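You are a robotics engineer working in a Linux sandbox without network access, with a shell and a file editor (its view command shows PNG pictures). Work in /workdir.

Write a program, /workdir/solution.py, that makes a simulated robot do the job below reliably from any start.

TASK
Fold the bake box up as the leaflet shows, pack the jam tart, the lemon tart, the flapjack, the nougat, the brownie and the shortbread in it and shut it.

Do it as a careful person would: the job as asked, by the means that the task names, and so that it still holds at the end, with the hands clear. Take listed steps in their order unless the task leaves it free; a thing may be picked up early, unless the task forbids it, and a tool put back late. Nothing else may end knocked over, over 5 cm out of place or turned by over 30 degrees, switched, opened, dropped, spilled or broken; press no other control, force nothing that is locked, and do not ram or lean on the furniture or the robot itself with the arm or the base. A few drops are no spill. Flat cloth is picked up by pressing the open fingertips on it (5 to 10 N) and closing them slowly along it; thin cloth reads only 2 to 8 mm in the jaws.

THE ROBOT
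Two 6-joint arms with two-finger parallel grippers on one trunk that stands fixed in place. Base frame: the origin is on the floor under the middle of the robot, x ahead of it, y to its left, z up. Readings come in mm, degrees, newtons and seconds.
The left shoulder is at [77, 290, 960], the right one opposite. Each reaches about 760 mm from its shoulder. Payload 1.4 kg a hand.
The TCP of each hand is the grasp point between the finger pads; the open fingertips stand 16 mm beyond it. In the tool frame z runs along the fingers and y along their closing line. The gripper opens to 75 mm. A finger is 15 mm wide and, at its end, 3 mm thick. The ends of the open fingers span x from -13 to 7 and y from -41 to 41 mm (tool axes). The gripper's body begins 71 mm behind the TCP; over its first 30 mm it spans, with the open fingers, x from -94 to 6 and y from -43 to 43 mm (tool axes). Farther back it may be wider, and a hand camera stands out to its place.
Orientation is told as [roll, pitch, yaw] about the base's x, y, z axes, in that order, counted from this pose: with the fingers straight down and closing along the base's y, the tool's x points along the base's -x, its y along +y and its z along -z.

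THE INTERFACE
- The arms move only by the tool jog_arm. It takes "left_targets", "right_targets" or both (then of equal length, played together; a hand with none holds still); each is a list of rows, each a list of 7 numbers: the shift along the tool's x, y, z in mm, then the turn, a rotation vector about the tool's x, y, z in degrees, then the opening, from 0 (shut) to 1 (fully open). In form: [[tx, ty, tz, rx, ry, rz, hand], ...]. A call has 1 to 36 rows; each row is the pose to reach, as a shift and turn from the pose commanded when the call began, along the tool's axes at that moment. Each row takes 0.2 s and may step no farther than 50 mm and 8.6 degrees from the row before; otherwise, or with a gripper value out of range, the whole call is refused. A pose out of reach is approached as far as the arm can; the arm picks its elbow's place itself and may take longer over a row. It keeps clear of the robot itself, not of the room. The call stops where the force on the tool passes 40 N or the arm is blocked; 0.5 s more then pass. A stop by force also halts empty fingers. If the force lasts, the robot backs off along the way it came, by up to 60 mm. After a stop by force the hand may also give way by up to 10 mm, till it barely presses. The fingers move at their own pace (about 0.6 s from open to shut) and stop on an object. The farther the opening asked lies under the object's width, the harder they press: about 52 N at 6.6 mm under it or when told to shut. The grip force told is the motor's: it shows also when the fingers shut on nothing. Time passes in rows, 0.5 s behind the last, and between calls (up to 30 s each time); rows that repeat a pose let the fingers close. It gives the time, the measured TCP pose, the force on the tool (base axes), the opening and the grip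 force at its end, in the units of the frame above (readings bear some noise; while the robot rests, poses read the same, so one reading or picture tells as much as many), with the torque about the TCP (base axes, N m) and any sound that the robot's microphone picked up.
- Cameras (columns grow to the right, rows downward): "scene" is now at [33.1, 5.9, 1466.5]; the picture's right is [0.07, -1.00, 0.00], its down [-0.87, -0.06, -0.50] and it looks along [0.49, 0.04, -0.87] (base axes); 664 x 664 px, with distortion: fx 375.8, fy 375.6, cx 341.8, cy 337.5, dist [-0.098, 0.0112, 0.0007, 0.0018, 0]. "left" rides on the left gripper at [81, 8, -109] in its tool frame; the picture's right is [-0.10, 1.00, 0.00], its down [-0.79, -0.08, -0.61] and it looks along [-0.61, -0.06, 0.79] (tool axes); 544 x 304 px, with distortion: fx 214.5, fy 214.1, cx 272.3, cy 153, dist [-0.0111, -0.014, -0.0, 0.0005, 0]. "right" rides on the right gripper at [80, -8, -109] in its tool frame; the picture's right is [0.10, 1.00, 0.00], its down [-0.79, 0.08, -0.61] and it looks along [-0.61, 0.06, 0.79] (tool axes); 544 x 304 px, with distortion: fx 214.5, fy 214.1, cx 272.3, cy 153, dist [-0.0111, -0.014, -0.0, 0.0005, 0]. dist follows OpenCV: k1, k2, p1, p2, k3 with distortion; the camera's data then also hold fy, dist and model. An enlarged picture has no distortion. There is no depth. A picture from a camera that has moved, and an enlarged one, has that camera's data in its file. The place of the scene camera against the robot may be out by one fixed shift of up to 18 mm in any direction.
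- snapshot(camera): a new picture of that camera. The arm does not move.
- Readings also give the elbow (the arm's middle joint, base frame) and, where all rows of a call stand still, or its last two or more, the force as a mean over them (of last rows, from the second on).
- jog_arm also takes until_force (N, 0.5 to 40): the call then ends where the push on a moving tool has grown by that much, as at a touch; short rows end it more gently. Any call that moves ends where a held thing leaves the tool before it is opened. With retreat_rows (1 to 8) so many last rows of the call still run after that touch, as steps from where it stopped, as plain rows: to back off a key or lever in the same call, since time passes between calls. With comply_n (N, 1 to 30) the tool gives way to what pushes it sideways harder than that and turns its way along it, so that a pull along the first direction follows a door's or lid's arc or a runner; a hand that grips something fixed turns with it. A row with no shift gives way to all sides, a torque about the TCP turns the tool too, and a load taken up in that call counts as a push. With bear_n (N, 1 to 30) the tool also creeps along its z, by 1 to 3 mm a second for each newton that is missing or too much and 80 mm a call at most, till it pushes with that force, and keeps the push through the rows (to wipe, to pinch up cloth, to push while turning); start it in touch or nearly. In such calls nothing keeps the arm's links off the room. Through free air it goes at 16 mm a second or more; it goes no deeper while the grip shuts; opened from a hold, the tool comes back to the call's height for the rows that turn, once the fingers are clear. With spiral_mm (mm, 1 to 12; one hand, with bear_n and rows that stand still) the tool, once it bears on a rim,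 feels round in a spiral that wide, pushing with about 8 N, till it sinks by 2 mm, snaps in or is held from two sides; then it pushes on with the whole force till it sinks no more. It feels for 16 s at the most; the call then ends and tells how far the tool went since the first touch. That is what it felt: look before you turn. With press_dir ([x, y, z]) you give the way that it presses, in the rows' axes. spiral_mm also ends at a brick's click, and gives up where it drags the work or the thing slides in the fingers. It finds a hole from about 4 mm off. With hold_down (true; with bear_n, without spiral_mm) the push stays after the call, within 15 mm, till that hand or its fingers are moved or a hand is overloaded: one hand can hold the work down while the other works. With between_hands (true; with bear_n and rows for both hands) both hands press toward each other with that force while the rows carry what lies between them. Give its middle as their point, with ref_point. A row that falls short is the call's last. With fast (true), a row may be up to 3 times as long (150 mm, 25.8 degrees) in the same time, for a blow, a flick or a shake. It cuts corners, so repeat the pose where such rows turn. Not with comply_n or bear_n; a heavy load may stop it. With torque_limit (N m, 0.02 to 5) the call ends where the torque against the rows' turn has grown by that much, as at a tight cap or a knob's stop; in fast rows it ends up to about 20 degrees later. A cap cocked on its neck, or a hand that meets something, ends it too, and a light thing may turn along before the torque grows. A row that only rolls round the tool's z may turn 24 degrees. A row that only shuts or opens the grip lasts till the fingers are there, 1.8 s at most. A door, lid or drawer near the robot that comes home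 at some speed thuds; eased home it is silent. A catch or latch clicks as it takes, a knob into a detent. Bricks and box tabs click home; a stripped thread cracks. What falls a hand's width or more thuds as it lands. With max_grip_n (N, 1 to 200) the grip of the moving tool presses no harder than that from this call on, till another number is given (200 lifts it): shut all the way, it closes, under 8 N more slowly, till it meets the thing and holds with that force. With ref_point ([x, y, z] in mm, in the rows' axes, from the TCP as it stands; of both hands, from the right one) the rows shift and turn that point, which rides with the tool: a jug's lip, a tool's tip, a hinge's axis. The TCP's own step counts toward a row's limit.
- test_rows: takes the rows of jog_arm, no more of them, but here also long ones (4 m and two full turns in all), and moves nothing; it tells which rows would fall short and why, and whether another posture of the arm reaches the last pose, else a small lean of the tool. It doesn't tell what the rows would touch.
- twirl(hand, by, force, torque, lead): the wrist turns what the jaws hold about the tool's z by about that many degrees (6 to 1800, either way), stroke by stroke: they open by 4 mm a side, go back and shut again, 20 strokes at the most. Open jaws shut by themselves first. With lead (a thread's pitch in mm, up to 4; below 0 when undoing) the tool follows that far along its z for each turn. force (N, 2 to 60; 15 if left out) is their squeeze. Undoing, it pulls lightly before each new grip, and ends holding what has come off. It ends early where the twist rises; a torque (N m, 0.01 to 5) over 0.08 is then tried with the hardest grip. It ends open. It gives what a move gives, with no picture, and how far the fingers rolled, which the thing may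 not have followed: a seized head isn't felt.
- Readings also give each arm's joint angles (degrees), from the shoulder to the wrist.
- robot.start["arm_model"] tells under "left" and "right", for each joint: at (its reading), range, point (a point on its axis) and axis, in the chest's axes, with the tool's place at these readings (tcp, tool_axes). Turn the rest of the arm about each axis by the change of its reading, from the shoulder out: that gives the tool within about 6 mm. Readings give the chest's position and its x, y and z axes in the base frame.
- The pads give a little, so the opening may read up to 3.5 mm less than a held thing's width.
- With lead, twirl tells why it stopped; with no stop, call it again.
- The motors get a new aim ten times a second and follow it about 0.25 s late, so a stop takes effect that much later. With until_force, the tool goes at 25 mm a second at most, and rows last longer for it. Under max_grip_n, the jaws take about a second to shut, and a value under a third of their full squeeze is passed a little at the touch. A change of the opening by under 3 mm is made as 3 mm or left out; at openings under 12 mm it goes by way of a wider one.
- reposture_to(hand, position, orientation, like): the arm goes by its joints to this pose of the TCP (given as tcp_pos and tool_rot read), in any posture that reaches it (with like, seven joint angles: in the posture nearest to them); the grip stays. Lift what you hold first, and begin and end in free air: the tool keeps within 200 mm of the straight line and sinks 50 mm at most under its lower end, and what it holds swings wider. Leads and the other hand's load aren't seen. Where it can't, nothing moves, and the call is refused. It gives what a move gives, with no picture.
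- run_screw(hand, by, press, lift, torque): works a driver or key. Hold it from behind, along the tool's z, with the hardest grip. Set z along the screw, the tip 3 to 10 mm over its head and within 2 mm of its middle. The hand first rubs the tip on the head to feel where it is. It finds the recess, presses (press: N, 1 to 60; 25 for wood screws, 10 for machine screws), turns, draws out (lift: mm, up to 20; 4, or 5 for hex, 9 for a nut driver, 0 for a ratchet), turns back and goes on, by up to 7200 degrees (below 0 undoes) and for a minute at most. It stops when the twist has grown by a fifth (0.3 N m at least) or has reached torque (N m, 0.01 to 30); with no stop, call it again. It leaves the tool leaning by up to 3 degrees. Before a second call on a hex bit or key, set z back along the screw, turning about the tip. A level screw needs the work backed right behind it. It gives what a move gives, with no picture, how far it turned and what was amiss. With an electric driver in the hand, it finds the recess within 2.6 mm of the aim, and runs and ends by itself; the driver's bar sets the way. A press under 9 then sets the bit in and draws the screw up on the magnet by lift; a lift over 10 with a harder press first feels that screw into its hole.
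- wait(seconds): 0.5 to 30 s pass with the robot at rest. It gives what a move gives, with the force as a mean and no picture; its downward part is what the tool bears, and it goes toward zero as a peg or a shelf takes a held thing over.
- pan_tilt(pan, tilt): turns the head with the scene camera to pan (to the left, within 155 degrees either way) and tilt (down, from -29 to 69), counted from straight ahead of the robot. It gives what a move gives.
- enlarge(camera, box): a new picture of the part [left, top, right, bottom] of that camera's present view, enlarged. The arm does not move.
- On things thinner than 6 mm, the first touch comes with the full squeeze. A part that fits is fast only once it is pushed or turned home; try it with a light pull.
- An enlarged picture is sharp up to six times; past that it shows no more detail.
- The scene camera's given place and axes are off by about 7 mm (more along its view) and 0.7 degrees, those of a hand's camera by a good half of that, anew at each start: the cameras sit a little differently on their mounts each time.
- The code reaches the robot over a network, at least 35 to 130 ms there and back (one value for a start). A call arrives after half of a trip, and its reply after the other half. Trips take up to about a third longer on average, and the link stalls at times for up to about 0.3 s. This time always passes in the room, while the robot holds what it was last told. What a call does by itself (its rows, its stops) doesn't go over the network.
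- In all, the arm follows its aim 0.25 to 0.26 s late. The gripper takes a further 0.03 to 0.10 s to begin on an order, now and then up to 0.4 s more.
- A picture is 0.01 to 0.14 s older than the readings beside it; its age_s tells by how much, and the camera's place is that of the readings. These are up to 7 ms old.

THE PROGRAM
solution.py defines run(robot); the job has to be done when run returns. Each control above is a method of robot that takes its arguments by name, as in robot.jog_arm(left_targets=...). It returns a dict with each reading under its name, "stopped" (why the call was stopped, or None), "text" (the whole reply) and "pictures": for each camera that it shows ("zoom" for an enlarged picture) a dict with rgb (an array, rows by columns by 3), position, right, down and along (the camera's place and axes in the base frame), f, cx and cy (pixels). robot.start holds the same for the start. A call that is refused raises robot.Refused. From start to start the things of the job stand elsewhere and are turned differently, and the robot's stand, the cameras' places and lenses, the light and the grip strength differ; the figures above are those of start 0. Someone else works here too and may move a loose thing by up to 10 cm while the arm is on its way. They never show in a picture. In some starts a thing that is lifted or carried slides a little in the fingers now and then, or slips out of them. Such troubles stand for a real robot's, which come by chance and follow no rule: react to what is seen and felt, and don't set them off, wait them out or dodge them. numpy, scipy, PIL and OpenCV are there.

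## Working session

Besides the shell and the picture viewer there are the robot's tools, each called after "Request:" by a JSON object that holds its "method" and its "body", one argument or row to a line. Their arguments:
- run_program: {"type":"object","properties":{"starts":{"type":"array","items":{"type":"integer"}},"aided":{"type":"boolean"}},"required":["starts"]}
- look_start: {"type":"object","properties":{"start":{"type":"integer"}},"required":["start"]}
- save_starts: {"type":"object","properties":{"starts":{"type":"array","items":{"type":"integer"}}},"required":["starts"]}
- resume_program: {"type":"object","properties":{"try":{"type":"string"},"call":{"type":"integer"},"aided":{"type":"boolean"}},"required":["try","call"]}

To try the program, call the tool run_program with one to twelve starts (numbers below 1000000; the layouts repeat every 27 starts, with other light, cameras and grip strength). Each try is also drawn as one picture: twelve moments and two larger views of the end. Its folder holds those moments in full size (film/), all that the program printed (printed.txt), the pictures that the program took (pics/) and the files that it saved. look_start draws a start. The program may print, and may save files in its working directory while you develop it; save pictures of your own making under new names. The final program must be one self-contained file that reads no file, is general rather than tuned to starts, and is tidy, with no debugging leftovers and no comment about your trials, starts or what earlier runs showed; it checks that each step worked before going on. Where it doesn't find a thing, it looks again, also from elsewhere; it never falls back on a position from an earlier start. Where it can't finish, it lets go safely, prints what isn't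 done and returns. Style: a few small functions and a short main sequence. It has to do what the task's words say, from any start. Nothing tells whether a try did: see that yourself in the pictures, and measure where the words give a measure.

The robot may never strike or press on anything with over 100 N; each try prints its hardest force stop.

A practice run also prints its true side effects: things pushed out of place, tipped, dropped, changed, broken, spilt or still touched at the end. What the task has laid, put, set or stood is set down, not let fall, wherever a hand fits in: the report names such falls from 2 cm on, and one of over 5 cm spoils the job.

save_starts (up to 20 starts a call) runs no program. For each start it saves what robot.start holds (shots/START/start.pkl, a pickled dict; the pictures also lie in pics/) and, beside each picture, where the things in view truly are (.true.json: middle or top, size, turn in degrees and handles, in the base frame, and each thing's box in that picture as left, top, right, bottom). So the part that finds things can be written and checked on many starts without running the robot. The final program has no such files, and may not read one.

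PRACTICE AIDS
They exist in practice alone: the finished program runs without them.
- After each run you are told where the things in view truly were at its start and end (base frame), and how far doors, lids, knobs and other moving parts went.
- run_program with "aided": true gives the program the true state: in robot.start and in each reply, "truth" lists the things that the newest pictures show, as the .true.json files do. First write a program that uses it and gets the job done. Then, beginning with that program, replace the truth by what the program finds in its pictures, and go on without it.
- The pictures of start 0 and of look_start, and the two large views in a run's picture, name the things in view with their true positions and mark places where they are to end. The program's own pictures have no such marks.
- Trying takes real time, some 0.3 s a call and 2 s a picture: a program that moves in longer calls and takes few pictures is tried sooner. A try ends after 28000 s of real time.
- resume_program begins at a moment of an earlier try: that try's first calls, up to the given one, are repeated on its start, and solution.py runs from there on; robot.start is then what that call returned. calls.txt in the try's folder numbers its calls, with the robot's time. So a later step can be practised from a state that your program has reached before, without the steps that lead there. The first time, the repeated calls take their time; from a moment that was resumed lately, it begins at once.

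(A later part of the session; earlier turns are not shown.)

View /workdir/my/v.jpg

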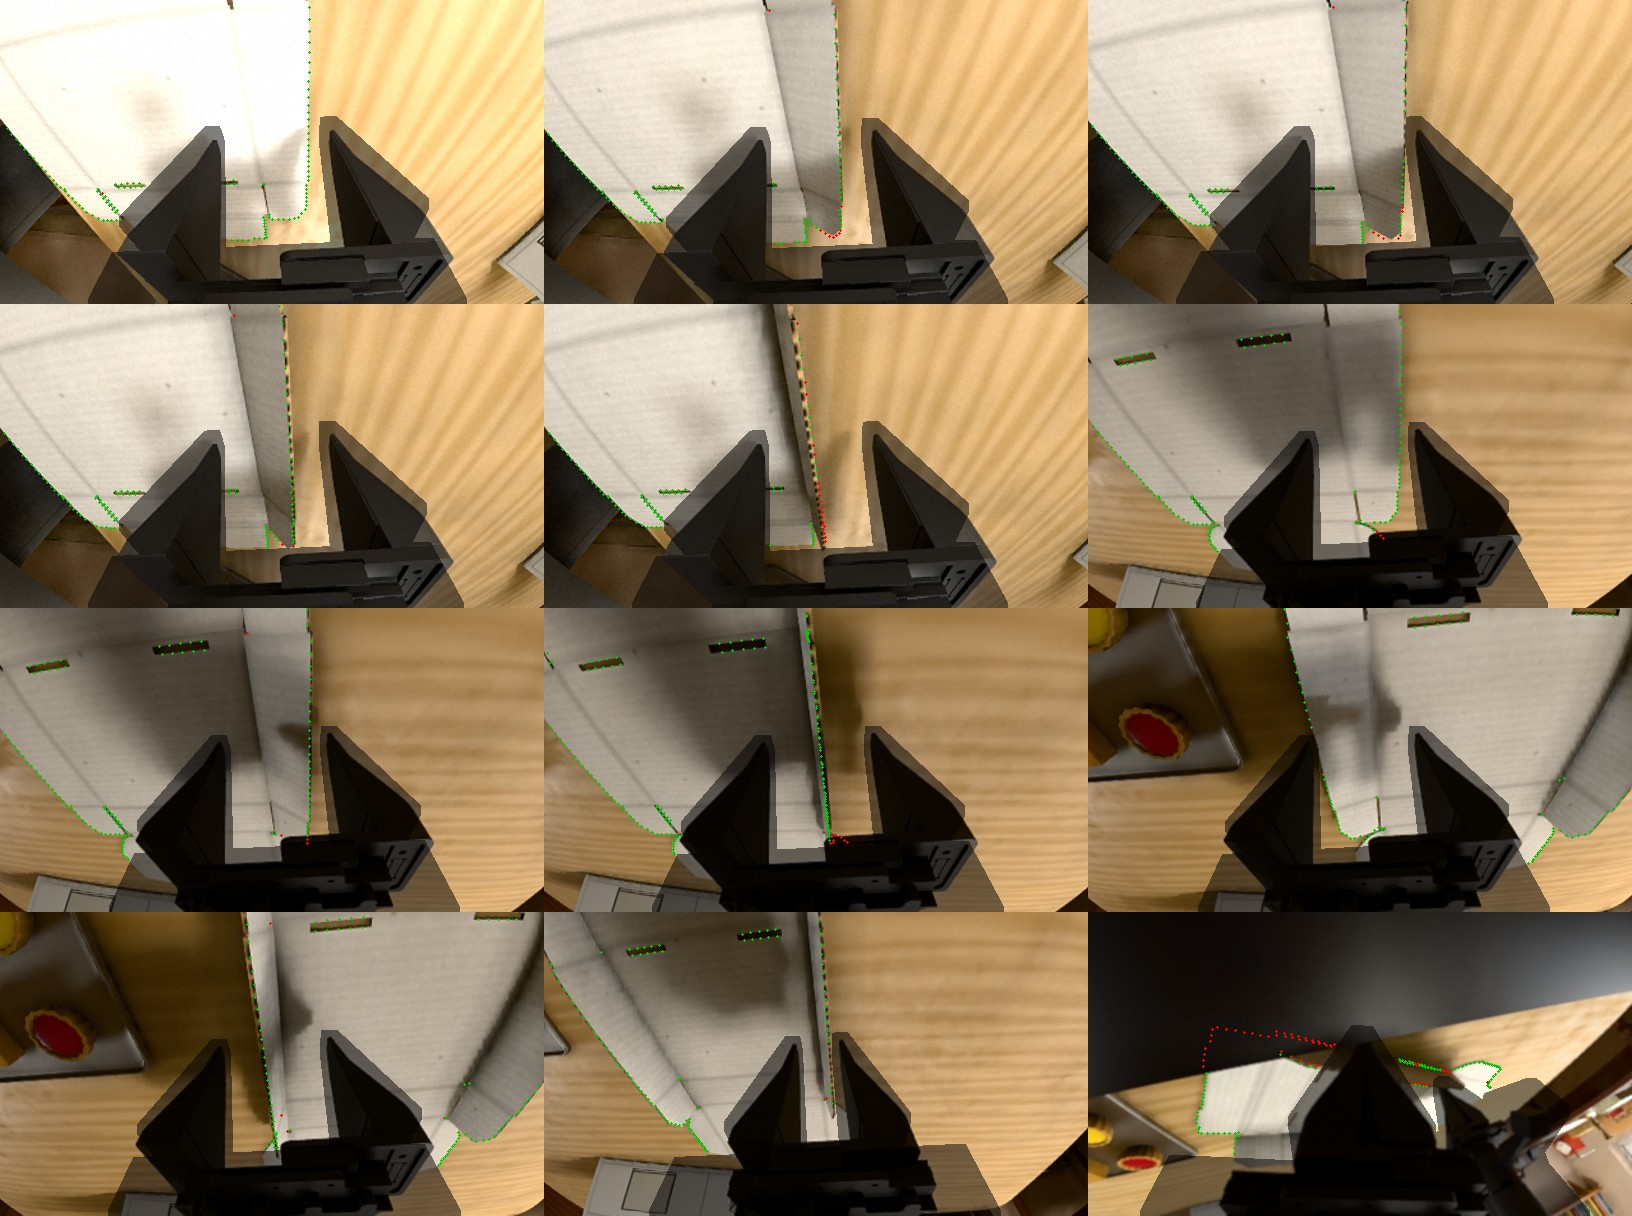

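```bash
cd /workdir; ls; wc -l src/*.py dev.py; cat mk.sh; cat src/a_arm.py
```

```text
__pycache__
core.py
dev.py
lib.py
mk.sh
mont.py
my
pics
runs
shots
solution.py
src
start0
vis.py
  233 src/a_arm.py
   88 src/b_box.py
  164 src/c_see.py
  114 src/d_plan.py
  138 src/e_fold.py
   57 src/h_job.py
   42 dev.py
  836 total
#!/bin/bash
cd /workdir; cat src/[a-y]_*.py > core.py
import copy
import itertools

import cv2
import numpy as np
from scipy.ndimage import gaussian_filter, map_coordinates
from scipy.optimize import least_squares
from scipy.spatial import ConvexHull
from scipy.spatial.distance import cdist
from scipy.spatial.transform import Rotation

# Lengths are in mm, angles in degrees, forces in newtons.
HANDS = ('left', 'right')
SHOULDER = {'left': np.array([60, 300, 960.0]), 'right': np.array([60, -300, 960.0])}
LIMITS = np.array([[-140, -88, 14, -88, -88, -118], [140, 118, 175, 88, 88, 118]])
STIFFNESS = np.array([80, 80, 80, 10, 10, 10]) * 1000.0
DOWN = np.diag([-1.0, 1.0, -1.0])
X, Y, UP = np.eye(3)
TIP = np.array([-2, 0, 15.5])
TABLE, CARD = 740.0, 2.8


class Trouble(Exception):
    """The job cannot go on."""


def other(hand):
    return HANDS[hand == 'left']


def unit(v):
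    return v / np.linalg.norm(v, axis=-1, keepdims=True)


def turn(axis, angle):
    """The rotation matrices about an axis, for one angle or an array of them."""
    x, y, z = axis
    K = np.array([[0, -z, y], [z, 0, -x], [-y, x, 0]]) / np.sqrt(x * x + y * y + z * z)
    a = np.radians(angle)[..., None, None]
    return np.eye(3) + np.sin(a) * K + (1 - np.cos(a)) * (K @ K)


def spun(vector):
    return Rotation.from_rotvec(vector, degrees=True).as_matrix()


def spin_of(R):
    return Rotation.from_matrix(R).as_rotvec(degrees=True)


def polar(a, b, angle):
    return a * np.cos(np.radians(angle)) + b * np.sin(np.radians(angle))


def aim(azimuth, tilt, roll):
    """The fingers point down, lean by tilt toward azimuth, and are rolled about themselves."""
    return turn(UP, azimuth) @ turn(-Y, tilt) @ turn(UP, roll) @ DOWN


def chain(hand, q):
    """The joints' places and axes, the TCP and the tool's axes at these joint angles."""
    p, R, points, axes = SHOULDER[hand], np.eye(3), [], []
    for axis, angle, link in zip((UP, Y, Y, Y, UP, X), q - [0, 0, 90, 0, 0, 0],
                                 ((20, 0, 0), (0, 0, 264), (245, 0, 60), (74, 0, 0), (0, 0, 0), (166.3, 0, -44))):
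        points.append(p)
        axes.append(R @ axis)
        R = R @ turn(axis, angle)
        p = p + R @ link
    return np.array(points), np.array(axes), p, R @ turn(Y, 90)


def forward(hand, q):
    return chain(hand, q)[2:]


def inverse(hand, p, R):
    """The joint angles of tool poses, and how many degrees each pose keeps from the nearest limit."""
    w = p - 166.3 * R[..., 2] - 44 * R[..., 0] - SHOULDER[hand]
    azimuth = np.degrees(np.arctan2(w[..., 1], w[..., 0]))
    R = turn(UP, -azimuth) @ R
    yaw = np.degrees(np.arcsin(np.clip(R[..., 1, 2], -1, 1)))
    pitch = np.arctan2(-R[..., 0, 2], -R[..., 2, 2]) + np.pi / 2
    r, h = np.hypot(w[..., 0], w[..., 1]) - 20 - 74 * np.cos(pitch), w[..., 2] + 74 * np.sin(pitch)
    d, a, b = np.hypot(r, h), 264.0, 252.2
    shoulder = 90 - np.degrees(np.arctan2(h, r) + np.arccos(np.clip((a * a + d * d - b * b) / (2 * a * d), -1, 1)))
    elbow = 193.76 - np.degrees(np.arccos(np.clip((a * a + b * b - d * d) / (2 * a * b), -1, 1)))
    pitch = np.degrees(pitch)
    M = np.swapaxes(turn(Y, pitch) @ turn(UP, yaw) @ turn(Y, 90), -1, -2) @ R
    roll = np.degrees(np.arctan2(M[..., 1, 0], M[..., 0, 0]))
    q = np.stack([azimuth, shoulder, elbow, pitch - shoulder - elbow + 90, yaw, roll], -1)
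    return q, np.minimum(np.minimum(q - LIMITS[0], LIMITS[1] - q).min(-1), a + b - d)


class Pose:
    """A hand's true pose and opening, with the force that it is to exert at a point."""

    def __init__(self, point, R, gap, force=(0, 0, 0), tool_point=TIP):
        self.point, self.R, self.gap, self.force = np.array(point, float), R, gap, np.array(force, float)
        self.p = self.point - R @ tool_point

    def shifted(self, by, gap=None):
        return Pose(self.p + self.R @ TIP + by, self.R, self.gap if gap is None else gap)

    def finger(self, sign):
        return self.p + self.R @ (TIP + sign * self.gap / 2 * Y)

    def hull(self):
        """Points all over the hand and its camera."""
        return (HAND + self.gap / 2 * np.outer(FINGER_SIDE, Y)) @ self.R.T + self.p


def hand_shape():
    """Points on the shut hand in the tool's axes, and the way each goes as it opens."""
    points = []
    for z, x0, thick in ((15.5, -8, 3.5), (5, -15, 5), (-5, -22, 7), (-17, -31, 10), (-30, -42, 14), (-42, -52, 19), (-55, -68, 25)):
        points += [(x, s * y, z, s) for x in np.linspace(x0, 5, 2 - x0 // 20) for s in (-1, 1) for y in (0, thick)]
    points += [(x, y, z, 0) for x in np.linspace(-94, 6, 5) for y in np.linspace(-55, 55, 5) for z in (-72, -100)]
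    points += [(-44 + 32 * np.cos(a), 32 * np.sin(a), z, 0) for a in np.arange(6) * np.pi / 3 for z in (-130, -160, -190)]
    points += [(88 + x, y, -118 + z, 0) for x in (-17, 17) for y in (-22, 22) for z in (-17, 17)]
    points += [(x, 0, -149 + 0.3 * x, 0) for x in (10, 40)]
    return np.array(points)[:, :3], np.array(points)[:, 3]


HAND, FINGER_SIDE = hand_shape()


def arm_balls(hand, poses):
    """Balls (x, y, z, radius) that cover the arm and its hand in these poses."""
    balls = []
    for pose in poses:
        joints = chain(hand, inverse(hand, pose.p, pose.R)[0])[0]
        line = np.vstack([np.linspace(joints[1], joints[2], 5), np.linspace(joints[2], joints[3], 6), joints[4]])
        balls += [np.c_[line, np.full(len(line), 50)], np.c_[pose.hull(), np.full(len(HAND), 3)]]
    return np.vstack(balls)


def arm_parts(hand, pose):
    """Groups of points whose outlines cover the arm in a picture."""
    hull, joints = pose.hull(), chain(hand, inverse(hand, pose.p, pose.R)[0])[0]
    ball = 62 * np.vstack([np.eye(3), -np.eye(3), unit(np.array(list(itertools.product((-1, 1), repeat=3))))])
    links = [np.vstack([a + ball, b + ball]) for a, b in zip(joints[1:4], joints[2:5])]
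    return [hull[FINGER_SIDE == 1], hull[FINGER_SIDE == -1], hull[(FINGER_SIDE == 0) & (HAND[:, 0] < 8)], hull[HAND[:, 0] > 8]] + links


def clearance(a, b):
    return (cdist(a[:, :3], b[:, :3]) - a[:, 3:] - b[:, 3]).min()


def reach(hand, poses):
    return inverse(hand, np.array([x.p for x in poses]), np.array([x.R for x in poses]))[1].min()


class Arms:
    """Moves the hands by true poses: it allows for the joints' zero errors and for their give under load."""

    def __init__(self, robot):
        self.robot, self.reply = robot, robot.start
        self.zero = {h: np.zeros(6) for h in HANDS}
        self.told = {h: (*self.read(h), self.gap(h)) for h in HANDS}

    def read(self, hand):
        R = Rotation.from_euler('xyz', self.reply[hand + '_tool_rot'], degrees=True).as_matrix() @ DOWN
        return np.array(self.reply[hand + '_tcp_pos'], float), R

    def gap(self, hand):
        return self.reply[hand + '_finger_gap']

    def joints(self, hand):
        return inverse(hand, *self.read(hand))[0] + self.zero[hand]

    def pose(self, hand):
        p, R = forward(hand, self.joints(hand))
        return Pose(p + R @ TIP, R, self.gap(hand))

    def command(self, hand, pose):
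        q = inverse(hand, pose.p, pose.R)[0]
        points, axes = chain(hand, q)[:2]
        give = np.degrees(np.cross(axes, pose.point - points) @ pose.force / STIFFNESS)
        return (*forward(hand, q + give - self.zero[hand]), pose.gap)

    def move(self, hand, way, step=30.0, **options):
        """Goes through these poses, by at most step mm in a row."""
        rows, (p0, R0, g0) = [], self.told[hand]
        for p1, R1, g1 in (self.command(hand, pose) for pose in way):
            spin = spin_of(R0.T @ R1)
            n = int(max(np.linalg.norm(p1 - p0) / step, np.linalg.norm(spin) / min(8, step))) + 1
            rows += [(p0 + t * (p1 - p0), R0 @ spun(t * spin), g0 + t * (g1 - g0)) for t in np.arange(1, n + 1) / n]
            p0, R0, g0 = p1, R1, g1
        for part in np.array_split(np.arange(len(rows)), (len(rows) + 35) // 36):
            p0, R0, _ = self.told[hand]
            targets = [[*map(float, R0.T @ (p - p0)), *map(float, spin_of(R0.T @ R)), float(np.clip(g / 75, 0, 1))]
                       for p, R, g in (rows[i] for i in part)]
            due = self.reply['time_s'] + 0.2 * len(part)
            self.reply = self.robot.jog_arm(**{hand + '_targets': targets}, **options)
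            if self.reply['stopped'] or self.reply['time_s'] < due:
                self.told[hand] = (*self.read(hand), self.gap(hand))
                raise Trouble(f"the {hand} arm was stopped: {self.reply['stopped'] or self.reply['text'][:300]}")
            self.told[hand] = rows[part[-1]]

    def way_to(self, hand, goal, height=130):
        """The poses that lead up, across by the joints, and down to the goal."""
        def above(pose):
            high = pose.shifted(max(0, TABLE + height - pose.point[2]) * UP)
            home = unit((SHOULDER[hand] - high.p) * [1, 1, 0])
            for _ in range(15):
                if inverse(hand, high.p, high.R)[1] < 4 and np.linalg.norm(high.p - SHOULDER[hand]) > 400:
                    high = high.shifted(10 * home)
            return high
        here = self.pose(hand)
        here.gap = self.told[hand][2]
        a, b = above(here), above(goal)
        qa, qb = inverse(hand, a.p, a.R)[0], inverse(hand, b.p, b.R)[0]
        way = [here.shifted(min(60, a.p[2] - here.p[2]) * UP), a]
        for t in np.linspace(0, 1, int(np.abs(qa - qb).max() / 7) + 2)[1:]:
            p, R = forward(hand, qa + t * (qb - qa))
            tip = p + R @ TIP
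            way.append(Pose(tip + max(0, min(a.point[2], b.point[2]) - tip[2]) * UP, R, goal.gap))
        return way + [goal.shifted(min(60, b.p[2] - goal.p[2]) * UP), goal]

    def travel(self, hand, goal, height=130):
        self.move(hand, self.way_to(hand, goal, height), 45)

    def park(self, *hands):
        for hand in hands:
            if np.linalg.norm(self.pose(hand).p - PARKED[hand].p) > 30:
                self.travel(hand, PARKED[hand])

    def wait(self, seconds):
        self.reply = self.robot.wait(seconds=seconds)


PARKED = {'left': Pose([230, 470, 975], aim(20, 0, 0), 75), 'right': Pose([230, -400, 975], aim(-15, 0, 0), 75)}
```

```bash
cd /workdir; cat src/b_box.py src/c_see.py
```

```text
def mirrored(points):
    return points + [(-u, v) for u, v in points[::-1]]


def die_line():
    """The panels of the flat blank (u to its right, v toward its lid): parent, point on the crease, way out, outline."""
    panels = {
        'base': (None, (0, 0), (0, 0), mirrored([(91.5, -76.5), (91.5, 76.5)])),
        'front wall': ('base', (0, -76.5), (0, -1), mirrored([(91.5, -123.7), (91.5, -76.5)])),
        'wall top': ('front wall', (0, -123.7), (0, -1), mirrored([(87.5, -130.4), (87.5, -123.7)])),
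        'inner wall': ('wall top', (0, -130.4), (0, -1),
                       mirrored([(32, -174.3), (35, -177.5), (64, -177.5), (67, -174.3), (85, -174.3), (87.5, -130.4)])),
        'back wall': ('base', (0, 76.5), (0, 1), mirrored([(91.5, 76.5), (91.5, 123.7)])),
        'lid': ('back wall', (0, 123.7), (0, 1), mirrored([(88, 123.7), (88, 267)])),
        'lid flap': ('lid', (0, 267), (0, 1), mirrored([(81, 267), (72, 305)]))}
    for side, s in (('left', -1), ('right', 1)):
        for name, parent, at, out, outline in (
                ('side', 'base', (91.5, 0), (1, 0), [(91.5, -73.3), (138.7, -73.3), (138.7, 73.3), (91.5, 73.3)]),
                ('front ear', side + ' side', (115.7, -73.3), (0, -1),
                 [(94.5, -132), (126, -132), (137, -111), (137, -73.3), (94.5, -73.3)]),
                ('back ear', side + ' side', (115.7, 73.3), (0, 1),
                 [(94.5, 73.3), (137, 73.3), (137, 107), (127, 126.5), (94.5, 126.5)]),
                ('lid wing', 'lid', (88, 195), (1, 0),
                 [(88, 128), (95, 130), (103, 135), (115, 151), (126, 172), (126, 245), (88, 260)])):
            panels[side + ' ' + name] = (parent, (s * at[0], at[1]), (s * out[0], out[1]), [(s * u, v) for u, v in outline[::s]])
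    return {name: (parent, np.array([*at, 0.0]), np.array([*out, 0.0]), np.array(outline, float))
            for name, (parent, at, out, outline) in panels.items()}


PANELS = die_line()


class Box:
    """The blank's place (x, y, yaw) on the table and the angle of each crease."""

    def __init__(self, place, angles=None):
        self.place = np.array(place, float)
        self.angles = {name: 0.0 for name in PANELS} | (angles or {})

    def but(self, angles=None, place=None):
        return Box(self.place if place is None else place, self.angles | (angles or {}))

    def frame(self, name):
        parent, at, out, _ = PANELS[name]
        if parent is None:
            return turn(UP, self.place[2]), np.array([*self.place[:2], TABLE + CARD / 2])
        R, t = self.frame(parent)
        fold = turn((out[1], -out[0], 0), self.angles[name])
        return R @ fold, t + R @ (at - fold @ at)

    def at(self, u, v, height=0.0):
        """The point so high over the table at these coordinates of the base."""
        R, t = self.frame('base')
        return t + R @ [u, v, height - CARD / 2]

    def crease(self, name):
        """A crease's middle, the way its flap points when unfolded, and the way it folds."""
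        parent, at, out, _ = PANELS[name]
        R, t = self.frame(parent)
        return t + R @ at, R @ out, R[:, 2]

    def bend(self, name):
        """A flap's angle; the two creases of the wall top count as one."""
        return self.angles[name] + (self.angles['inner wall'] if name == 'wall top' else 0)

    def balls(self, without=()):
        """Small balls along all edges that stand up from the table."""
        points = [[0, 0, 0]]
        for name in PANELS.keys() - set(without):
            R, t = self.frame(name)
            points += [p for p in rim(name, 10) @ R.T + t if p[2] > TABLE + 10]
        return np.c_[points, np.full(len(points), 1.5)]

    def footprint(self, names=PANELS):
        """Points along the panels' edges."""
        return np.vstack([rim(name, 40) @ self.frame(name)[0].T + self.frame(name)[1] for name in names])


def rim(name, step):
    corners = np.c_[PANELS[name][3], np.zeros(len(PANELS[name][3]))]
    return np.vstack([np.linspace(a, b, 1 + int(np.linalg.norm(a - b) / step), endpoint=False)
                      for a, b in zip(corners, np.roll(corners, 1, 0))])


def family(name):
    """A panel and all that hangs on it."""
    return [name] + [n for child in PANELS if PANELS[child][0] == name for n in family(child)]


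def edge_table():
    """Points along the panels' edges and slots: their panel, place and way out, and whether the card is cut there."""
    rows = []
    slots = [np.array([(u, -66.7), (u + 35, -66.7), (u + 35, -71.6), (u, -71.6)]) for u in (-68, 33)]
    for index, outline in [(i, panel[3]) for i, panel in enumerate(PANELS.values())] + [(0, slot) for slot in slots]:
        for a, b in zip(outline, np.roll(outline, -1, 0)):
            count, out = int(np.linalg.norm(b - a) / 6), unit(np.array([b[1] - a[1], a[0] - b[0]]))
            for point in a + np.outer((np.arange(count) + 0.5) / max(count, 1), b - a):
                beyond = [i for i, panel in enumerate(PANELS.values())
                          if cv2.pointPolygonTest(panel[3].astype('f4'), point + out, False) > 0]
                rows.append((index, (*point, 0), (*out, 0), beyond in ([], [index]), beyond == [index]))
    return [np.array(column) for column in zip(*rows)]


EDGE_PANEL, EDGE_POINT, EDGE_OUT, EDGE_CUT, EDGE_SLOT = edge_table()
CONVEX = [ConvexHull(panel[3]).equations for panel in PANELS.values()]


def edges(box):
    """The edge points of the box, their ways out and their panels' normals."""
    R, t = (np.array(x)[EDGE_PANEL] for x in zip(*map(box.frame, PANELS)))
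    return (R @ EDGE_POINT[..., None])[..., 0] + t, (R @ EDGE_OUT[..., None])[..., 0], R[..., 2]


def first_hit(box, eye, points):
    """How far along the ray to each point the box is met: 1 at the point, infinite where it is missed."""
    nearest = np.full(len(points), np.inf)
    for name, sides in zip(PANELS, CONVEX):
        R, t = box.frame(name)
        start, rays = (eye - t) @ R, (points - eye) @ R
        far = -start[2] / np.where(rays[:, 2] == 0, 1e-9, rays[:, 2])
        inside = ((start + far[:, None] * rays)[:, :2] @ sides[:, :2].T + sides[:, 2]).max(1) < 0.3
        nearest = np.where(inside & (far > 0), np.minimum(nearest, far), nearest)
    return nearest


class View:
    """A picture and its camera's true place. white is high on card and low on wood and cut edges."""

    def __init__(self, picture, eye, axes):
        self.picture, self.eye, self.axes = picture, eye, axes
        self.rgb = gaussian_filter(picture['rgb'].astype('f4'), (0.7, 0.7, 0))
        self.white = (self.rgb[..., 2] + 4) / (self.rgb[..., 0] + 35)

    def moved(self, by, pivot):
        """This view with its camera shifted by by[:3] and turned by by[3:] about the pivot."""
        view, R = copy.copy(self), spun(by[3:])
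        view.eye, view.axes = pivot + by[:3] + R @ (self.eye - pivot), self.axes @ R.T
        return view

    def depth(self, points):
        return (points - self.eye) @ self.axes[2]

    def project(self, points):
        x, y, z = np.moveaxis((points - self.eye) @ self.axes.T, -1, 0)
        x, y = np.clip([x, y] / np.maximum(z, 1), -1.7, 1.7)
        k1, k2, p1, p2, _ = self.picture.get('dist', np.zeros(5))
        r2, f = x * x + y * y, self.picture['f']
        k = 1 + k1 * r2 + k2 * r2 * r2
        x, y = x * k + 2 * p1 * x * y + p2 * (r2 + 2 * x * x), y * k + p1 * (r2 + 2 * y * y) + 2 * p2 * x * y
        return np.stack([x * f + self.picture['cx'], y * self.picture.get('fy', f) + self.picture['cy']], -1)

    def sample(self, pixels, image=None):
        return map_coordinates(self.white if image is None else image, np.moveaxis(pixels[..., ::-1], -1, 0), order=1, cval=np.nan)

    def blank_out(self, groups):
        """Leaves out what these groups of points cover."""
        mask = np.zeros(self.white.shape, 'u1')
        for points in groups:
            if np.sum(self.depth(points) > 25) > 2:
                cv2.fillConvexPoly(mask, cv2.convexHull(self.project(points[self.depth(points) > 25]).astype('i4')), 1)
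        self.white = np.where(cv2.dilate(mask, np.ones((11, 11))) > 0, np.nan, self.white)


class Borders:
    """The places where a view should show white card ending, at a cut edge or against the table."""

    def __init__(self, view, box, names=PANELS, outline_only=False):
        points, outs, normals = edges(box)
        wanted = np.isin(EDGE_PANEL, [list(PANELS).index(name) for name in names])
        index = np.tile(np.nonzero(wanted & (view.depth(points) > 40) & (outline_only <= ~EDGE_SLOT))[0], 2)
        face = np.repeat([CARD / 2, -CARD / 2], len(index) // 2)
        points, outs, normals = points[index] + face[:, None] * normals[index], outs[index], normals[index]
        far = np.linalg.norm(points - view.eye, axis=1)[:, None]
        rays, pixel = (points - view.eye) / far, far / view.picture['f']
        runs = np.cross(outs, normals)
        across = unit(np.cross(rays, runs))
        across *= np.sign(np.sum(across * (outs * -np.sum(rays * normals, 1)[:, None] + normals * np.sum(rays * outs, 1)[:, None]), 1)
                          * face)[:, None]
        cut = EDGE_CUT[index] & (-np.sum(rays * outs, 1) * CARD > 1.2 * pixel[:, 0]) & (not outline_only)
        facing = np.sum(rays * normals, 1) * face < 0
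        inner, here, outer = (first_hit(box, view.eye, points + k * across) for k in (-3, 0, 4))
        keep = np.isfinite(inner) & (np.minimum(inner, here) > 1 - 14 / far[:, 0])
        keep &= np.where(EDGE_SLOT[index], face > 0, cut | (facing & np.isinf(outer)))
        self.index, self.face, self.points = index[keep], face[keep], points[keep]
        self.pixels = view.project(self.points)
        along = unit(view.project(self.points + runs[keep]) - self.pixels + 1e-9)[:, ::-1] * [1, -1]
        self.normals = along * np.sign(np.sum(along * (view.project(self.points + across[keep]) - self.pixels), 1))[:, None]

    def at(self, box):
        points, _, normals = edges(box)
        return points[self.index] + self.face[:, None] * normals[self.index]

    def find(self, view, reach):
        """How far off the clearest drop in whiteness lies, in pixels, and how clear it is; nan where hidden."""
        steps = np.arange(-reach - 1.5, reach + 1.6, 0.5)
        profile = view.sample(self.pixels[:, None] + steps[:, None] * self.normals[:, None])
        drops, steps = profile[:, :-4] - profile[:, 4:], steps[2:-2]
        best = np.nan_to_num(drops * np.exp(-0.5 * (steps / (reach + 1)) ** 2))[:, 1:-1].argmax(1) + 1
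        a, b, c = (drops[np.arange(len(best)), best + k] for k in (-1, 0, 1))
        return steps[best] + 0.25 * np.clip((a - c) / np.minimum(a - 2 * b + c, -1e-6), -2, 2), b + 0 * profile.sum(1)

    def evidence(self, view, reach=1.5):
        """For each border point in sight, from 1 where the picture shows it to -0.6 where it does not."""
        drops = self.find(view, reach)[1]
        return np.clip(drops[np.isfinite(drops)] / 0.05 - 0.8, -0.6, 1)


def search_place(view, box, span, turn_span, step, names=PANELS):
    """The place near the box's own at which its outline fits the view best."""
    borders = Borders(view, box, names, outline_only=True)
    points, outs = borders.points[::2] - box.at(0, 0), edges(box)[1][borders.index[::2]]
    offsets = np.arange(-span, span + 0.1, step)
    shifts = np.array(list(itertools.product(offsets, offsets, [0])))
    best = (-np.inf, box.place)
    for yaw in np.arange(-turn_span, turn_span + 0.1, step / 2.5):
        R = turn(UP, yaw)
        inner, outer = (view.sample(view.project((points + k * outs) @ R.T + box.at(0, 0) + shifts[:, None])) for k in (-step, step))
        scores = np.nansum(np.clip(inner - outer, -0.15, 0.15), 1) - 2e-3 * (np.linalg.norm(shifts, axis=1) + abs(yaw))
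        best = max(best, (scores.max(), box.place + shifts[scores.argmax()] + yaw * UP), key=lambda b: b[0])
    return box.but(place=best[1])


def search_angle(view, box, options):
    """Of these options for some creases' angles, the one that fits the view best."""
    names = family(next(iter(options[0])))
    return box.but(max(options, key=lambda angles: Borders(view, box.but(angles), names).evidence(view).sum()))


def refine(view, box, pivot, slack, loose=(), names=PANELS, reaches=(6, 4, 2.5, 1.5)):
    """Fits the box's place, the loose creases and, within its slack, the camera's pose to the borders in the view."""
    def state(x):
        return view.moved(x[3:9], pivot), box.but({n: box.angles[n] + a for n, a in zip(loose, x[9:])}, box.place + x[:3])
    spread = np.r_[slack, [5] * len(loose)] + 1e-3
    x = np.zeros(len(spread))
    for reach in reaches:
        borders = Borders(*state(x), names)
        offsets, drops = borders.find(state(x)[0], reach)
        good = drops > 0.04

        def misfit(x):
            camera, model = state(x)
            errors = np.sum((camera.project(borders.at(model)) - borders.pixels) * borders.normals, 1) - offsets
            return np.r_[np.arcsinh(errors[good] * 3 / reach) * reach / 6, x / spread]
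        x = least_squares(misfit, x, x_scale=spread, max_nfev=5).x
    return state(x)


def agreement(view, box, names=PANELS):
    """The share of the borders in sight that the view confirms; 0 when too few are in sight."""
    evidence = Borders(view, box, names).evidence(view)
    return np.mean(evidence > 0) if len(evidence) > 25 else 0.0
```

```bash
cd /workdir; cat src/d_plan.py src/e_fold.py src/h_job.py
```

```text
class Jaws:
    """Poses of a hand that closes across a crease. Tilt raises the outer finger; lean and along suit the arm's reach."""

    def __init__(self, box, name, sign, lean, along):
        crease, self.out, _ = box.crease(name)
        self.sign, self.across = sign, np.cross(self.out, UP)
        self.foot = np.array([*crease[:2], TABLE]) + along * self.across
        self.level = turn(self.out, lean) @ np.column_stack([-sign * self.across, sign * self.out, -UP])
        self.sideways = self.across * (self.level[:, 2] @ self.across) / self.level[2, 2]

    def __call__(self, inward, height, tilt, gap, push=(0, 0), finger=-1, squeeze=0.0, share=0.0):
        """The inner (-1) or outer (1) fingertip lies so far inward of the crease and so high, and pushes (inward, down)."""
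        pose = Pose(self.foot - inward * self.out + height * (UP + self.sideways), turn(self.across, tilt) @ self.level,
                    gap - squeeze, -push[0] * self.out - push[1] * UP, TIP + finger * self.sign * gap / 2 * Y)
        pose.point = pose.point - finger * share * gap * self.out
        return pose


def jaw_styles(alongs, leans=(-20, -10, 0, 10, 20)):
    return {(sign, lean, along): 0.4 * abs(lean) + 0.04 * abs(along) for sign in (1, -1) for lean in leans for along in alongs}


class Work:
    """A hand's piece of work: its key poses in each style, the styles' costs, and where the other hand may hold the box."""

    def __init__(self, box, keys, styles, touched, pins=()):
        home = box.but(place=(0, 0, 0))
        walls, ways = home.balls(touched), [keys(home, *style) for style in styles]
        room = np.array([min(cdist(pose.hull(), walls[:, :3]).min() for pose in way) for way in ways])
        self.keys, self.styles, self.pins = keys, list(styles), pins
        self.costs = np.array(list(styles.values())) + 2 * np.maximum(0, 10 - room)
        self.p, self.R = np.array([[x.p for x in way] for way in ways]), np.array([[x.R for x in way] for way in ways])

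    def scores(self, hand, places):
        """How well the hand can work in each style with the box at each of the places."""
        Z = turn(UP, places[:, 2])[:, None, None]
        p = (Z @ self.p[..., None])[..., 0] + places[:, None, None] * [1, 1, 0]
        return np.minimum(inverse(hand, p, Z @ self.R)[1].min(-1), 25) - self.costs


def best_pin(hand, box, spots, busy):
    """The best pose to press the box down at one of the spots (u, v, height), and how good it is."""
    walls, best = box.balls(), (-99, None)
    for rank, spot in enumerate(box.at(*spot) for spot in spots):
        dx, dy, _ = spot - SHOULDER[hand]
        for swing, tilt, roll in itertools.product((0, -50, 50), (12, 25, 38), (0, -90, 90)):
            pose = Pose(spot, aim(np.degrees(np.arctan2(dy, dx)) + swing, tilt, roll), 0, -14 * UP)
            cost = rank + 0.12 * tilt
            score = min(reach(hand, [pose]), 25) - cost
            if score > best[0]:
                balls = arm_balls(hand, [pose])
                score = min(score, 2.5 * clearance(balls, walls) - cost, (clearance(balls, busy) - 20) / 2 - cost)
                best = max(best, (score, pose), key=lambda b: b[0])
    return best


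def best_plan(work, box, hand, scores):
    """The plan (score, hand, style, the other hand's pin) for the best of the styles."""
    style, score, pin = work.styles[scores.argmax()], scores.max(), None
    if work.pins and score > 0:
        holds, pin = best_pin(other(hand), box, work.pins, arm_balls(hand, work.keys(box, *style)))
        score = min(score, holds + 4)
    return score, hand, style, pin


def plan_here(work, box):
    return max((best_plan(work, box, hand, work.scores(hand, box.place[None])[0]) for hand in HANDS), key=lambda p: p[0])


def grip_pose(box, side, sign, lean):
    """The open hand astride a side wall."""
    return Jaws(box, side, sign, lean, 0)(-16 - 2 * box.crease(side)[2][2], 22, 0, 28, finger=1)


def grip_work(box):
    sides = [side for side in ('left side', 'right side') if box.angles[side] > 70]
    styles = {(side, sign, lean): 0.15 * abs(lean) for side in sides for sign in (1, -1) for lean in (-30, -15, 0, 15, 30)}
    return Work(box, lambda *style: [grip_pose(*style)], styles, [n for side in sides for n in family(side)])


def free_places(box, floor, places):
    """Whether the box lies on the table, clear of all else, at each of the places."""
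    points = box.but(place=(0, 0, 0)).footprint()
    return floor((turn(UP, places[:, 2])[:, None] @ points[..., None])[..., 0][..., :2] + places[:, None, :2]).min(1) > 0


def plan_move(work, box, floor):
    """The best place for this work that one hand can slide the box to: (the work's score there, place, hand, grip)."""
    places = np.array(list(itertools.product(range(270, 570, 20), range(30, 400, 20), range(-130, 60, 10))), float)
    grips, shift = grip_work(box), places - box.place
    for part in (1, 0.75, 0.5):
        shift = shift[free_places(box, floor, box.place + part * shift)]
    options = []
    for shifts in np.array_split(shift, len(shift) // 150 + 1):
        places = box.place + shifts
        holds = np.array([np.min([grips.scores(hand, box.place + t * shifts) for t in (0, 0.5, 1)], 0) for hand in HANDS])
        cost = 0.012 * np.hypot(*shifts[:, :2].T) + 0.02 * np.abs(shifts[:, 2]) + np.maximum(0, 14 - holds.max((0, 2)))
        cost += 0.02 * np.hypot(*(places[:, :2] - [370, 150]).T) + 0.04 * np.abs(places[:, 2] + 15)
        for hand in HANDS:
            scores = work.scores(hand, places)
            options += [(scores[i].max() - cost[i], cost[i], places[i], hand, scores[i], holds[:, i])
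                        for i in np.nonzero(holds.max((0, 2)) > 3)[0]]
    best, tried = (-99, -99, None, None, None), []
    for hope, cost, place, hand, scores, holds in sorted(options, key=lambda o: -o[0]):
        if hope < best[0] + 2 or len(tried) > 40:
            break
        if not any(hand == h and np.abs(place - p).sum() < 45 for h, p in tried):
            tried.append((hand, place))
            score = best_plan(work, box.but(place=place), hand, scores)[0]
            which, style = np.unravel_index(holds.argmax(), holds.shape)
            best = max(best, (score - cost, score, place, HANDS[which], grips.styles[style]), key=lambda b: b[0])
    return best[1:]


FLAPS = {'left side': 47.2, 'right side': 47.2, 'wall top': 50.6, 'front wall': 53, 'left lid wing': 38, 'right lid wing': 38, 'lid flap': 38}


def flap_work(box, name):
    def keys(box, *style):
        jaws = Jaws(box, name, *style)
        return [jaws(20, CARD, -3, 75), jaws(30, CARD, 38, 25)]
    return Work(box, keys, jaw_styles((-16, 0, 16) if 'wall' in name else (-30, 0, 30)), family(name))


def nip_stroke(arms, hand, jaws, depth, length, rest, top):
    """One fingertip pins the card down while the other nips the flap's edge, and the hand tilts to lift it."""
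    span, height = polar(X, Y, rest)[:2] * length
    arms.move(hand, [jaws(depth, CARD, -2.5, span + depth, (0, 28), squeeze=13, share=0.3)] * 5, max_grip_n=12)
    if arms.gap(hand) < span + depth - 11:
        return
    inside = arms.gap(hand) - span

    def chord(tilt):
        run, rise = polar(X, Y, tilt)[:2] * inside
        return run + np.sqrt(max(length ** 2 - (rise + height) ** 2, 400))
    steps = [(-2.5, 0.2), (-2.5, 0.1), (-2, 0), (-1, 0), (0, 0), (1, 0), (2.5, 0)] if rest < 8 else [(-1, 0.1), (1, 0)]
    steps += [(tilt, 0) for tilt in np.r_[np.arange(4, top, 3.5), [top] * 12]]
    arms.move(hand, [jaws(depth, CARD, tilt, chord(tilt), (0, 28), squeeze=8, share=share) for tilt, share in steps])
    note('  stroke %.1f/%.1f chord %.1f' % (inside, depth, chord(top)), hand)
    arms.move(hand, [jaws(depth, CARD, top / 2, min(75, chord(top) + 10), (0, 14)), jaws(depth, CARD, 0, 75, (0, 7))], 12)


def overfold(arms, hand, jaws, depth, peak):
    """Shuts the jaws on a raised flap, folds it far past upright and holds it, as the card springs back by almost half."""
    arms.move(hand, [jaws(depth, CARD, 0, gap, (0, 22)) for gap in np.r_[np.linspace(70, depth + 4, 10), depth + 4]], max_grip_n=10)
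    if arms.gap(hand) > depth + 9:
        arms.move(hand, [jaws(depth, CARD, 0, 75, (0, 7))], 12)
        return False
    way = [jaws(depth, CARD, tilt, (depth * np.sin(np.radians(angle)) + 2) / np.cos(np.radians(angle - 90 - tilt)), (0, 22), squeeze=1)
           for angle, tilt in zip(np.linspace(95, peak, 12), np.linspace(3, 36, 12))]
    arms.move(hand, way + way[-1:] * 2, max_grip_n=16)
    arms.wait(9)
    note('  over %.1f' % way[-1].gap, hand)
    arms.move(hand, [jaws(depth, CARD, 30, 40, (0, 11)), jaws(depth, CARD, 15, 65, (0, 7)), jaws(depth, 8, 0, 75)], 14)
    return True


def fold_flap(job, name, peak, wanted):
    """Folds a flap with one hand until it rests at the wanted angle; with no peak, it is only raised."""
    arms, length = job.arms, FLAPS[name]
    hand, style, _ = job.stage(flap_work(job.box, name))
    arms.travel(hand, Jaws(job.box, name, *style)(22, 22, -2.5, 75))
    locked = 36
    for _ in range(9):
        job.look(hand, name)
        rest, jaws = job.box.bend(name), Jaws(job.box, name, *style)
        if rest >= wanted:
            return
        depth = min(69 - length * np.cos(np.radians(rest)), 30)
        arms.move(hand, [jaws(depth, 7, -2.5, 75), jaws(depth, CARD, -2.5, 75, (0, 28), share=0.3)], 10)
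        if not peak or rest < locked:
            nip_stroke(arms, hand, jaws, depth, length, rest, 26 if rest < 8 else 36)
        elif overfold(arms, hand, jaws, depth, peak):
            peak += 4
        else:
            locked = min(rest + 4, 55)
        arms.move(hand, [jaws(depth, 22, -2.5, 75)], 12)
    raise Trouble(f'the {name} does not stay up')


def ear_way(box, name, peak, roll, swing, tilt, steps=16):
    """The shut fingers' way round an ear's crease, just touching the ear."""
    crease, out, inward = box.crease(name)
    along = np.cross(out, inward)
    crease = crease + along * (TABLE + 14 - crease[2]) / along[2]
    dx, dy, _ = polar(out, inward, 235)
    R = aim(np.degrees(np.arctan2(dy, dx)) + swing, tilt, roll - swing)
    finger = (HAND - TIP) @ R.T
    finger = finger[finger[:, 2] < 38]
    way = []
    for angle in np.linspace(min(box.angles[name] - 20, 60), peak, steps):
        ray, push = polar(out, inward, angle), polar(out, inward, angle + 90)
        tip = crease + 40 * ray - (np.max(finger @ push) + CARD / 2) * push
        way.append(Pose([*tip[:2], TABLE + 11], R, 0, push * np.clip(angle / 100, 0, 1.3)))
    return way


def ear_work(box, name):
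    def keys(box, *style):
        return ear_way(box, name, 148, *style, steps=3)

    def overhang(style):
        late = keys(box, *style)[-1]
        reaches, heights = (late.hull() - late.point) @ unit(late.force), late.hull()[:, 2] - TABLE
        return max(0, reaches[heights < 50].max() - reaches[heights < 16].max())
    styles = [(roll, swing, tilt) for roll in (-120, -90, -45, 90, 120, 135, 180, 225, 45)
              for swing, tilt in ((0, 0), (0, 15), (-60, 20), (60, 20), (-90, 20), (90, 20))]
    far = -1 if 'back' in name else 1
    pins = [(u, far * v, CARD) for v in (100, 145, 30) for u in (-55, 55)] + [(u, v, CARD) for u, v in ((0, 230), (-100, 215), (100, 215))]
    return Work(box, keys, {style: 0.6 * overhang(style) + 0.1 * style[2] for style in styles}, [name, PANELS[name][0]], pins)


def fold_ear(job, name):
    """Sweeps an ear round until it rests square to its side."""
    hand, style, pin = job.stage(ear_work(job.box, name))
    job.hold(other(hand), pin)
    peak = 146
    for _ in range(4):
        job.arms.travel(hand, ear_way(job.box, name, peak, *style)[0].shifted(50 * UP), 70)
        job.look(hand, name)
        way = ear_way(job.box, name, peak, *style)
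        job.arms.move(hand, [way[0].shifted(45 * UP)] + way + way[-1:], 14)
        job.arms.wait(7)
        note('  over', hand)
        job.arms.move(hand, [pose.shifted(0 * UP) for pose in way[:7:-1]] + [way[8].shifted(55 * UP)], 14)
        job.look(hand, name)
        if job.box.angles[name] > 80:
            return
        peak += min(1.5 * (87 - job.box.angles[name]), 15)
    raise Trouble(f'the {name} does not stay folded')


def roll_way(jaws, steps=14):
    """The outer finger stands the front wall up; the inner one then rolls the inner wall down against it."""
    way = [jaws(inward, height, -35, 75, (push, 0), finger=1)
           for inward, height, push in ((-54, 12, 0), (-35, 18, 2), (-16, 28, 3), (-1.4, 32, 5))]
    for down in np.linspace(-15, 90, steps):
        fold = polar(Y, X, 45 + down / 2) * 6.7 + polar(X, -Y, down) * 33 + polar(Y, X, down) * CARD / 2
        tilt = np.interp(down, [-15, 0, 45, 90], [35, 30, 12, 0])
        gap = (fold[0] + CARD / 2) / np.cos(np.radians(tilt))
        way.append(jaws(fold[0], 48.6 + fold[1], -tilt, gap, (3, 2), squeeze=0.5))
    return way


def roll_work(box):
    def keys(box, *style):
        way = roll_way(Jaws(box, 'front wall', *style), 2)
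        return [way[0], way[3], way[-1]]
    pins = [(u, v, CARD) for v in (98, 140) for u in (0, -50, 50)]
    return Work(box, keys, jaw_styles((-16, 0, 16)), family('front wall'), pins)


class Job:
    """The robot, what it knows of the box and the table, and the hand that holds the box down."""

    def __init__(self, robot):
        self.robot, self.arms = robot, Arms(robot)
        self.box = self.floor = self.held = None

    def hold(self, hand, pin):
        self.arms.travel(hand, pin.shifted(25 * UP))
        self.arms.move(hand, [pin.shifted(2 * UP), pin], 10)
        self.held = hand, pin

    def clear(self, *hands):
        """Takes these hands off the box and out of the way; the one that holds it goes last."""
        holder, pin = self.held or (None, None)
        self.arms.park(*(hand for hand in hands if hand != holder))
        if holder in hands:
            self.held = None
            self.arms.move(holder, [pin.shifted(0 * UP), pin.shifted(30 * UP)], 12)
            self.arms.park(holder)

    def slide(self, place, hand, grip):
        """Takes the box by a side wall and slides it to the place."""
        self.clear(other(hand))
        self.arms.travel(hand, grip_pose(self.box, *grip).shifted(50 * UP))
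        self.look(hand)
        start, pose = self.box.place, grip_pose(self.box, *grip)
        self.arms.move(hand, [pose.shifted(50 * UP), pose] + [pose.shifted(0 * UP, 1.6)] * 4, 14, max_grip_n=12)
        way = [grip_pose(self.box.but(place=start + t * (place - start)), *grip) for t in np.linspace(0, 1, 12)]
        self.arms.move(hand, [pose.shifted(0 * UP, 1.6) for pose in way + way[-1:]], 12)
        note('  slid', hand)
        self.arms.move(hand, [way[-1]] * 3 + [way[-1].shifted(50 * UP)], 14)
        self.box = self.box.but(place=place)
        self.look(hand)

    def stage(self, work):
        """Finds a good plan for the work, and slides the box to a better place first where that is needed."""
        if self.held:
            self.clear(*HANDS)
        for _ in range(3):
            plan = plan_here(work, self.box)
            if plan[0] > 15 or max(self.box.angles['left side'], self.box.angles['right side']) < 70:
                break
            score, *move = plan_move(work, self.box, self.floor)
            note('plan %.0f -> %.0f %s' % (plan[0], score, move))
            if score < plan[0] + 4:
                break
            self.slide(*move)
        else:
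            plan = plan_here(work, self.box)
        note('plan %.0f %s %s' % plan[:3])
        if plan[0] < 0:
            raise Trouble('no hand reaches the box there')
        self.clear(other(plan[1]))
        return plan[1:]
```

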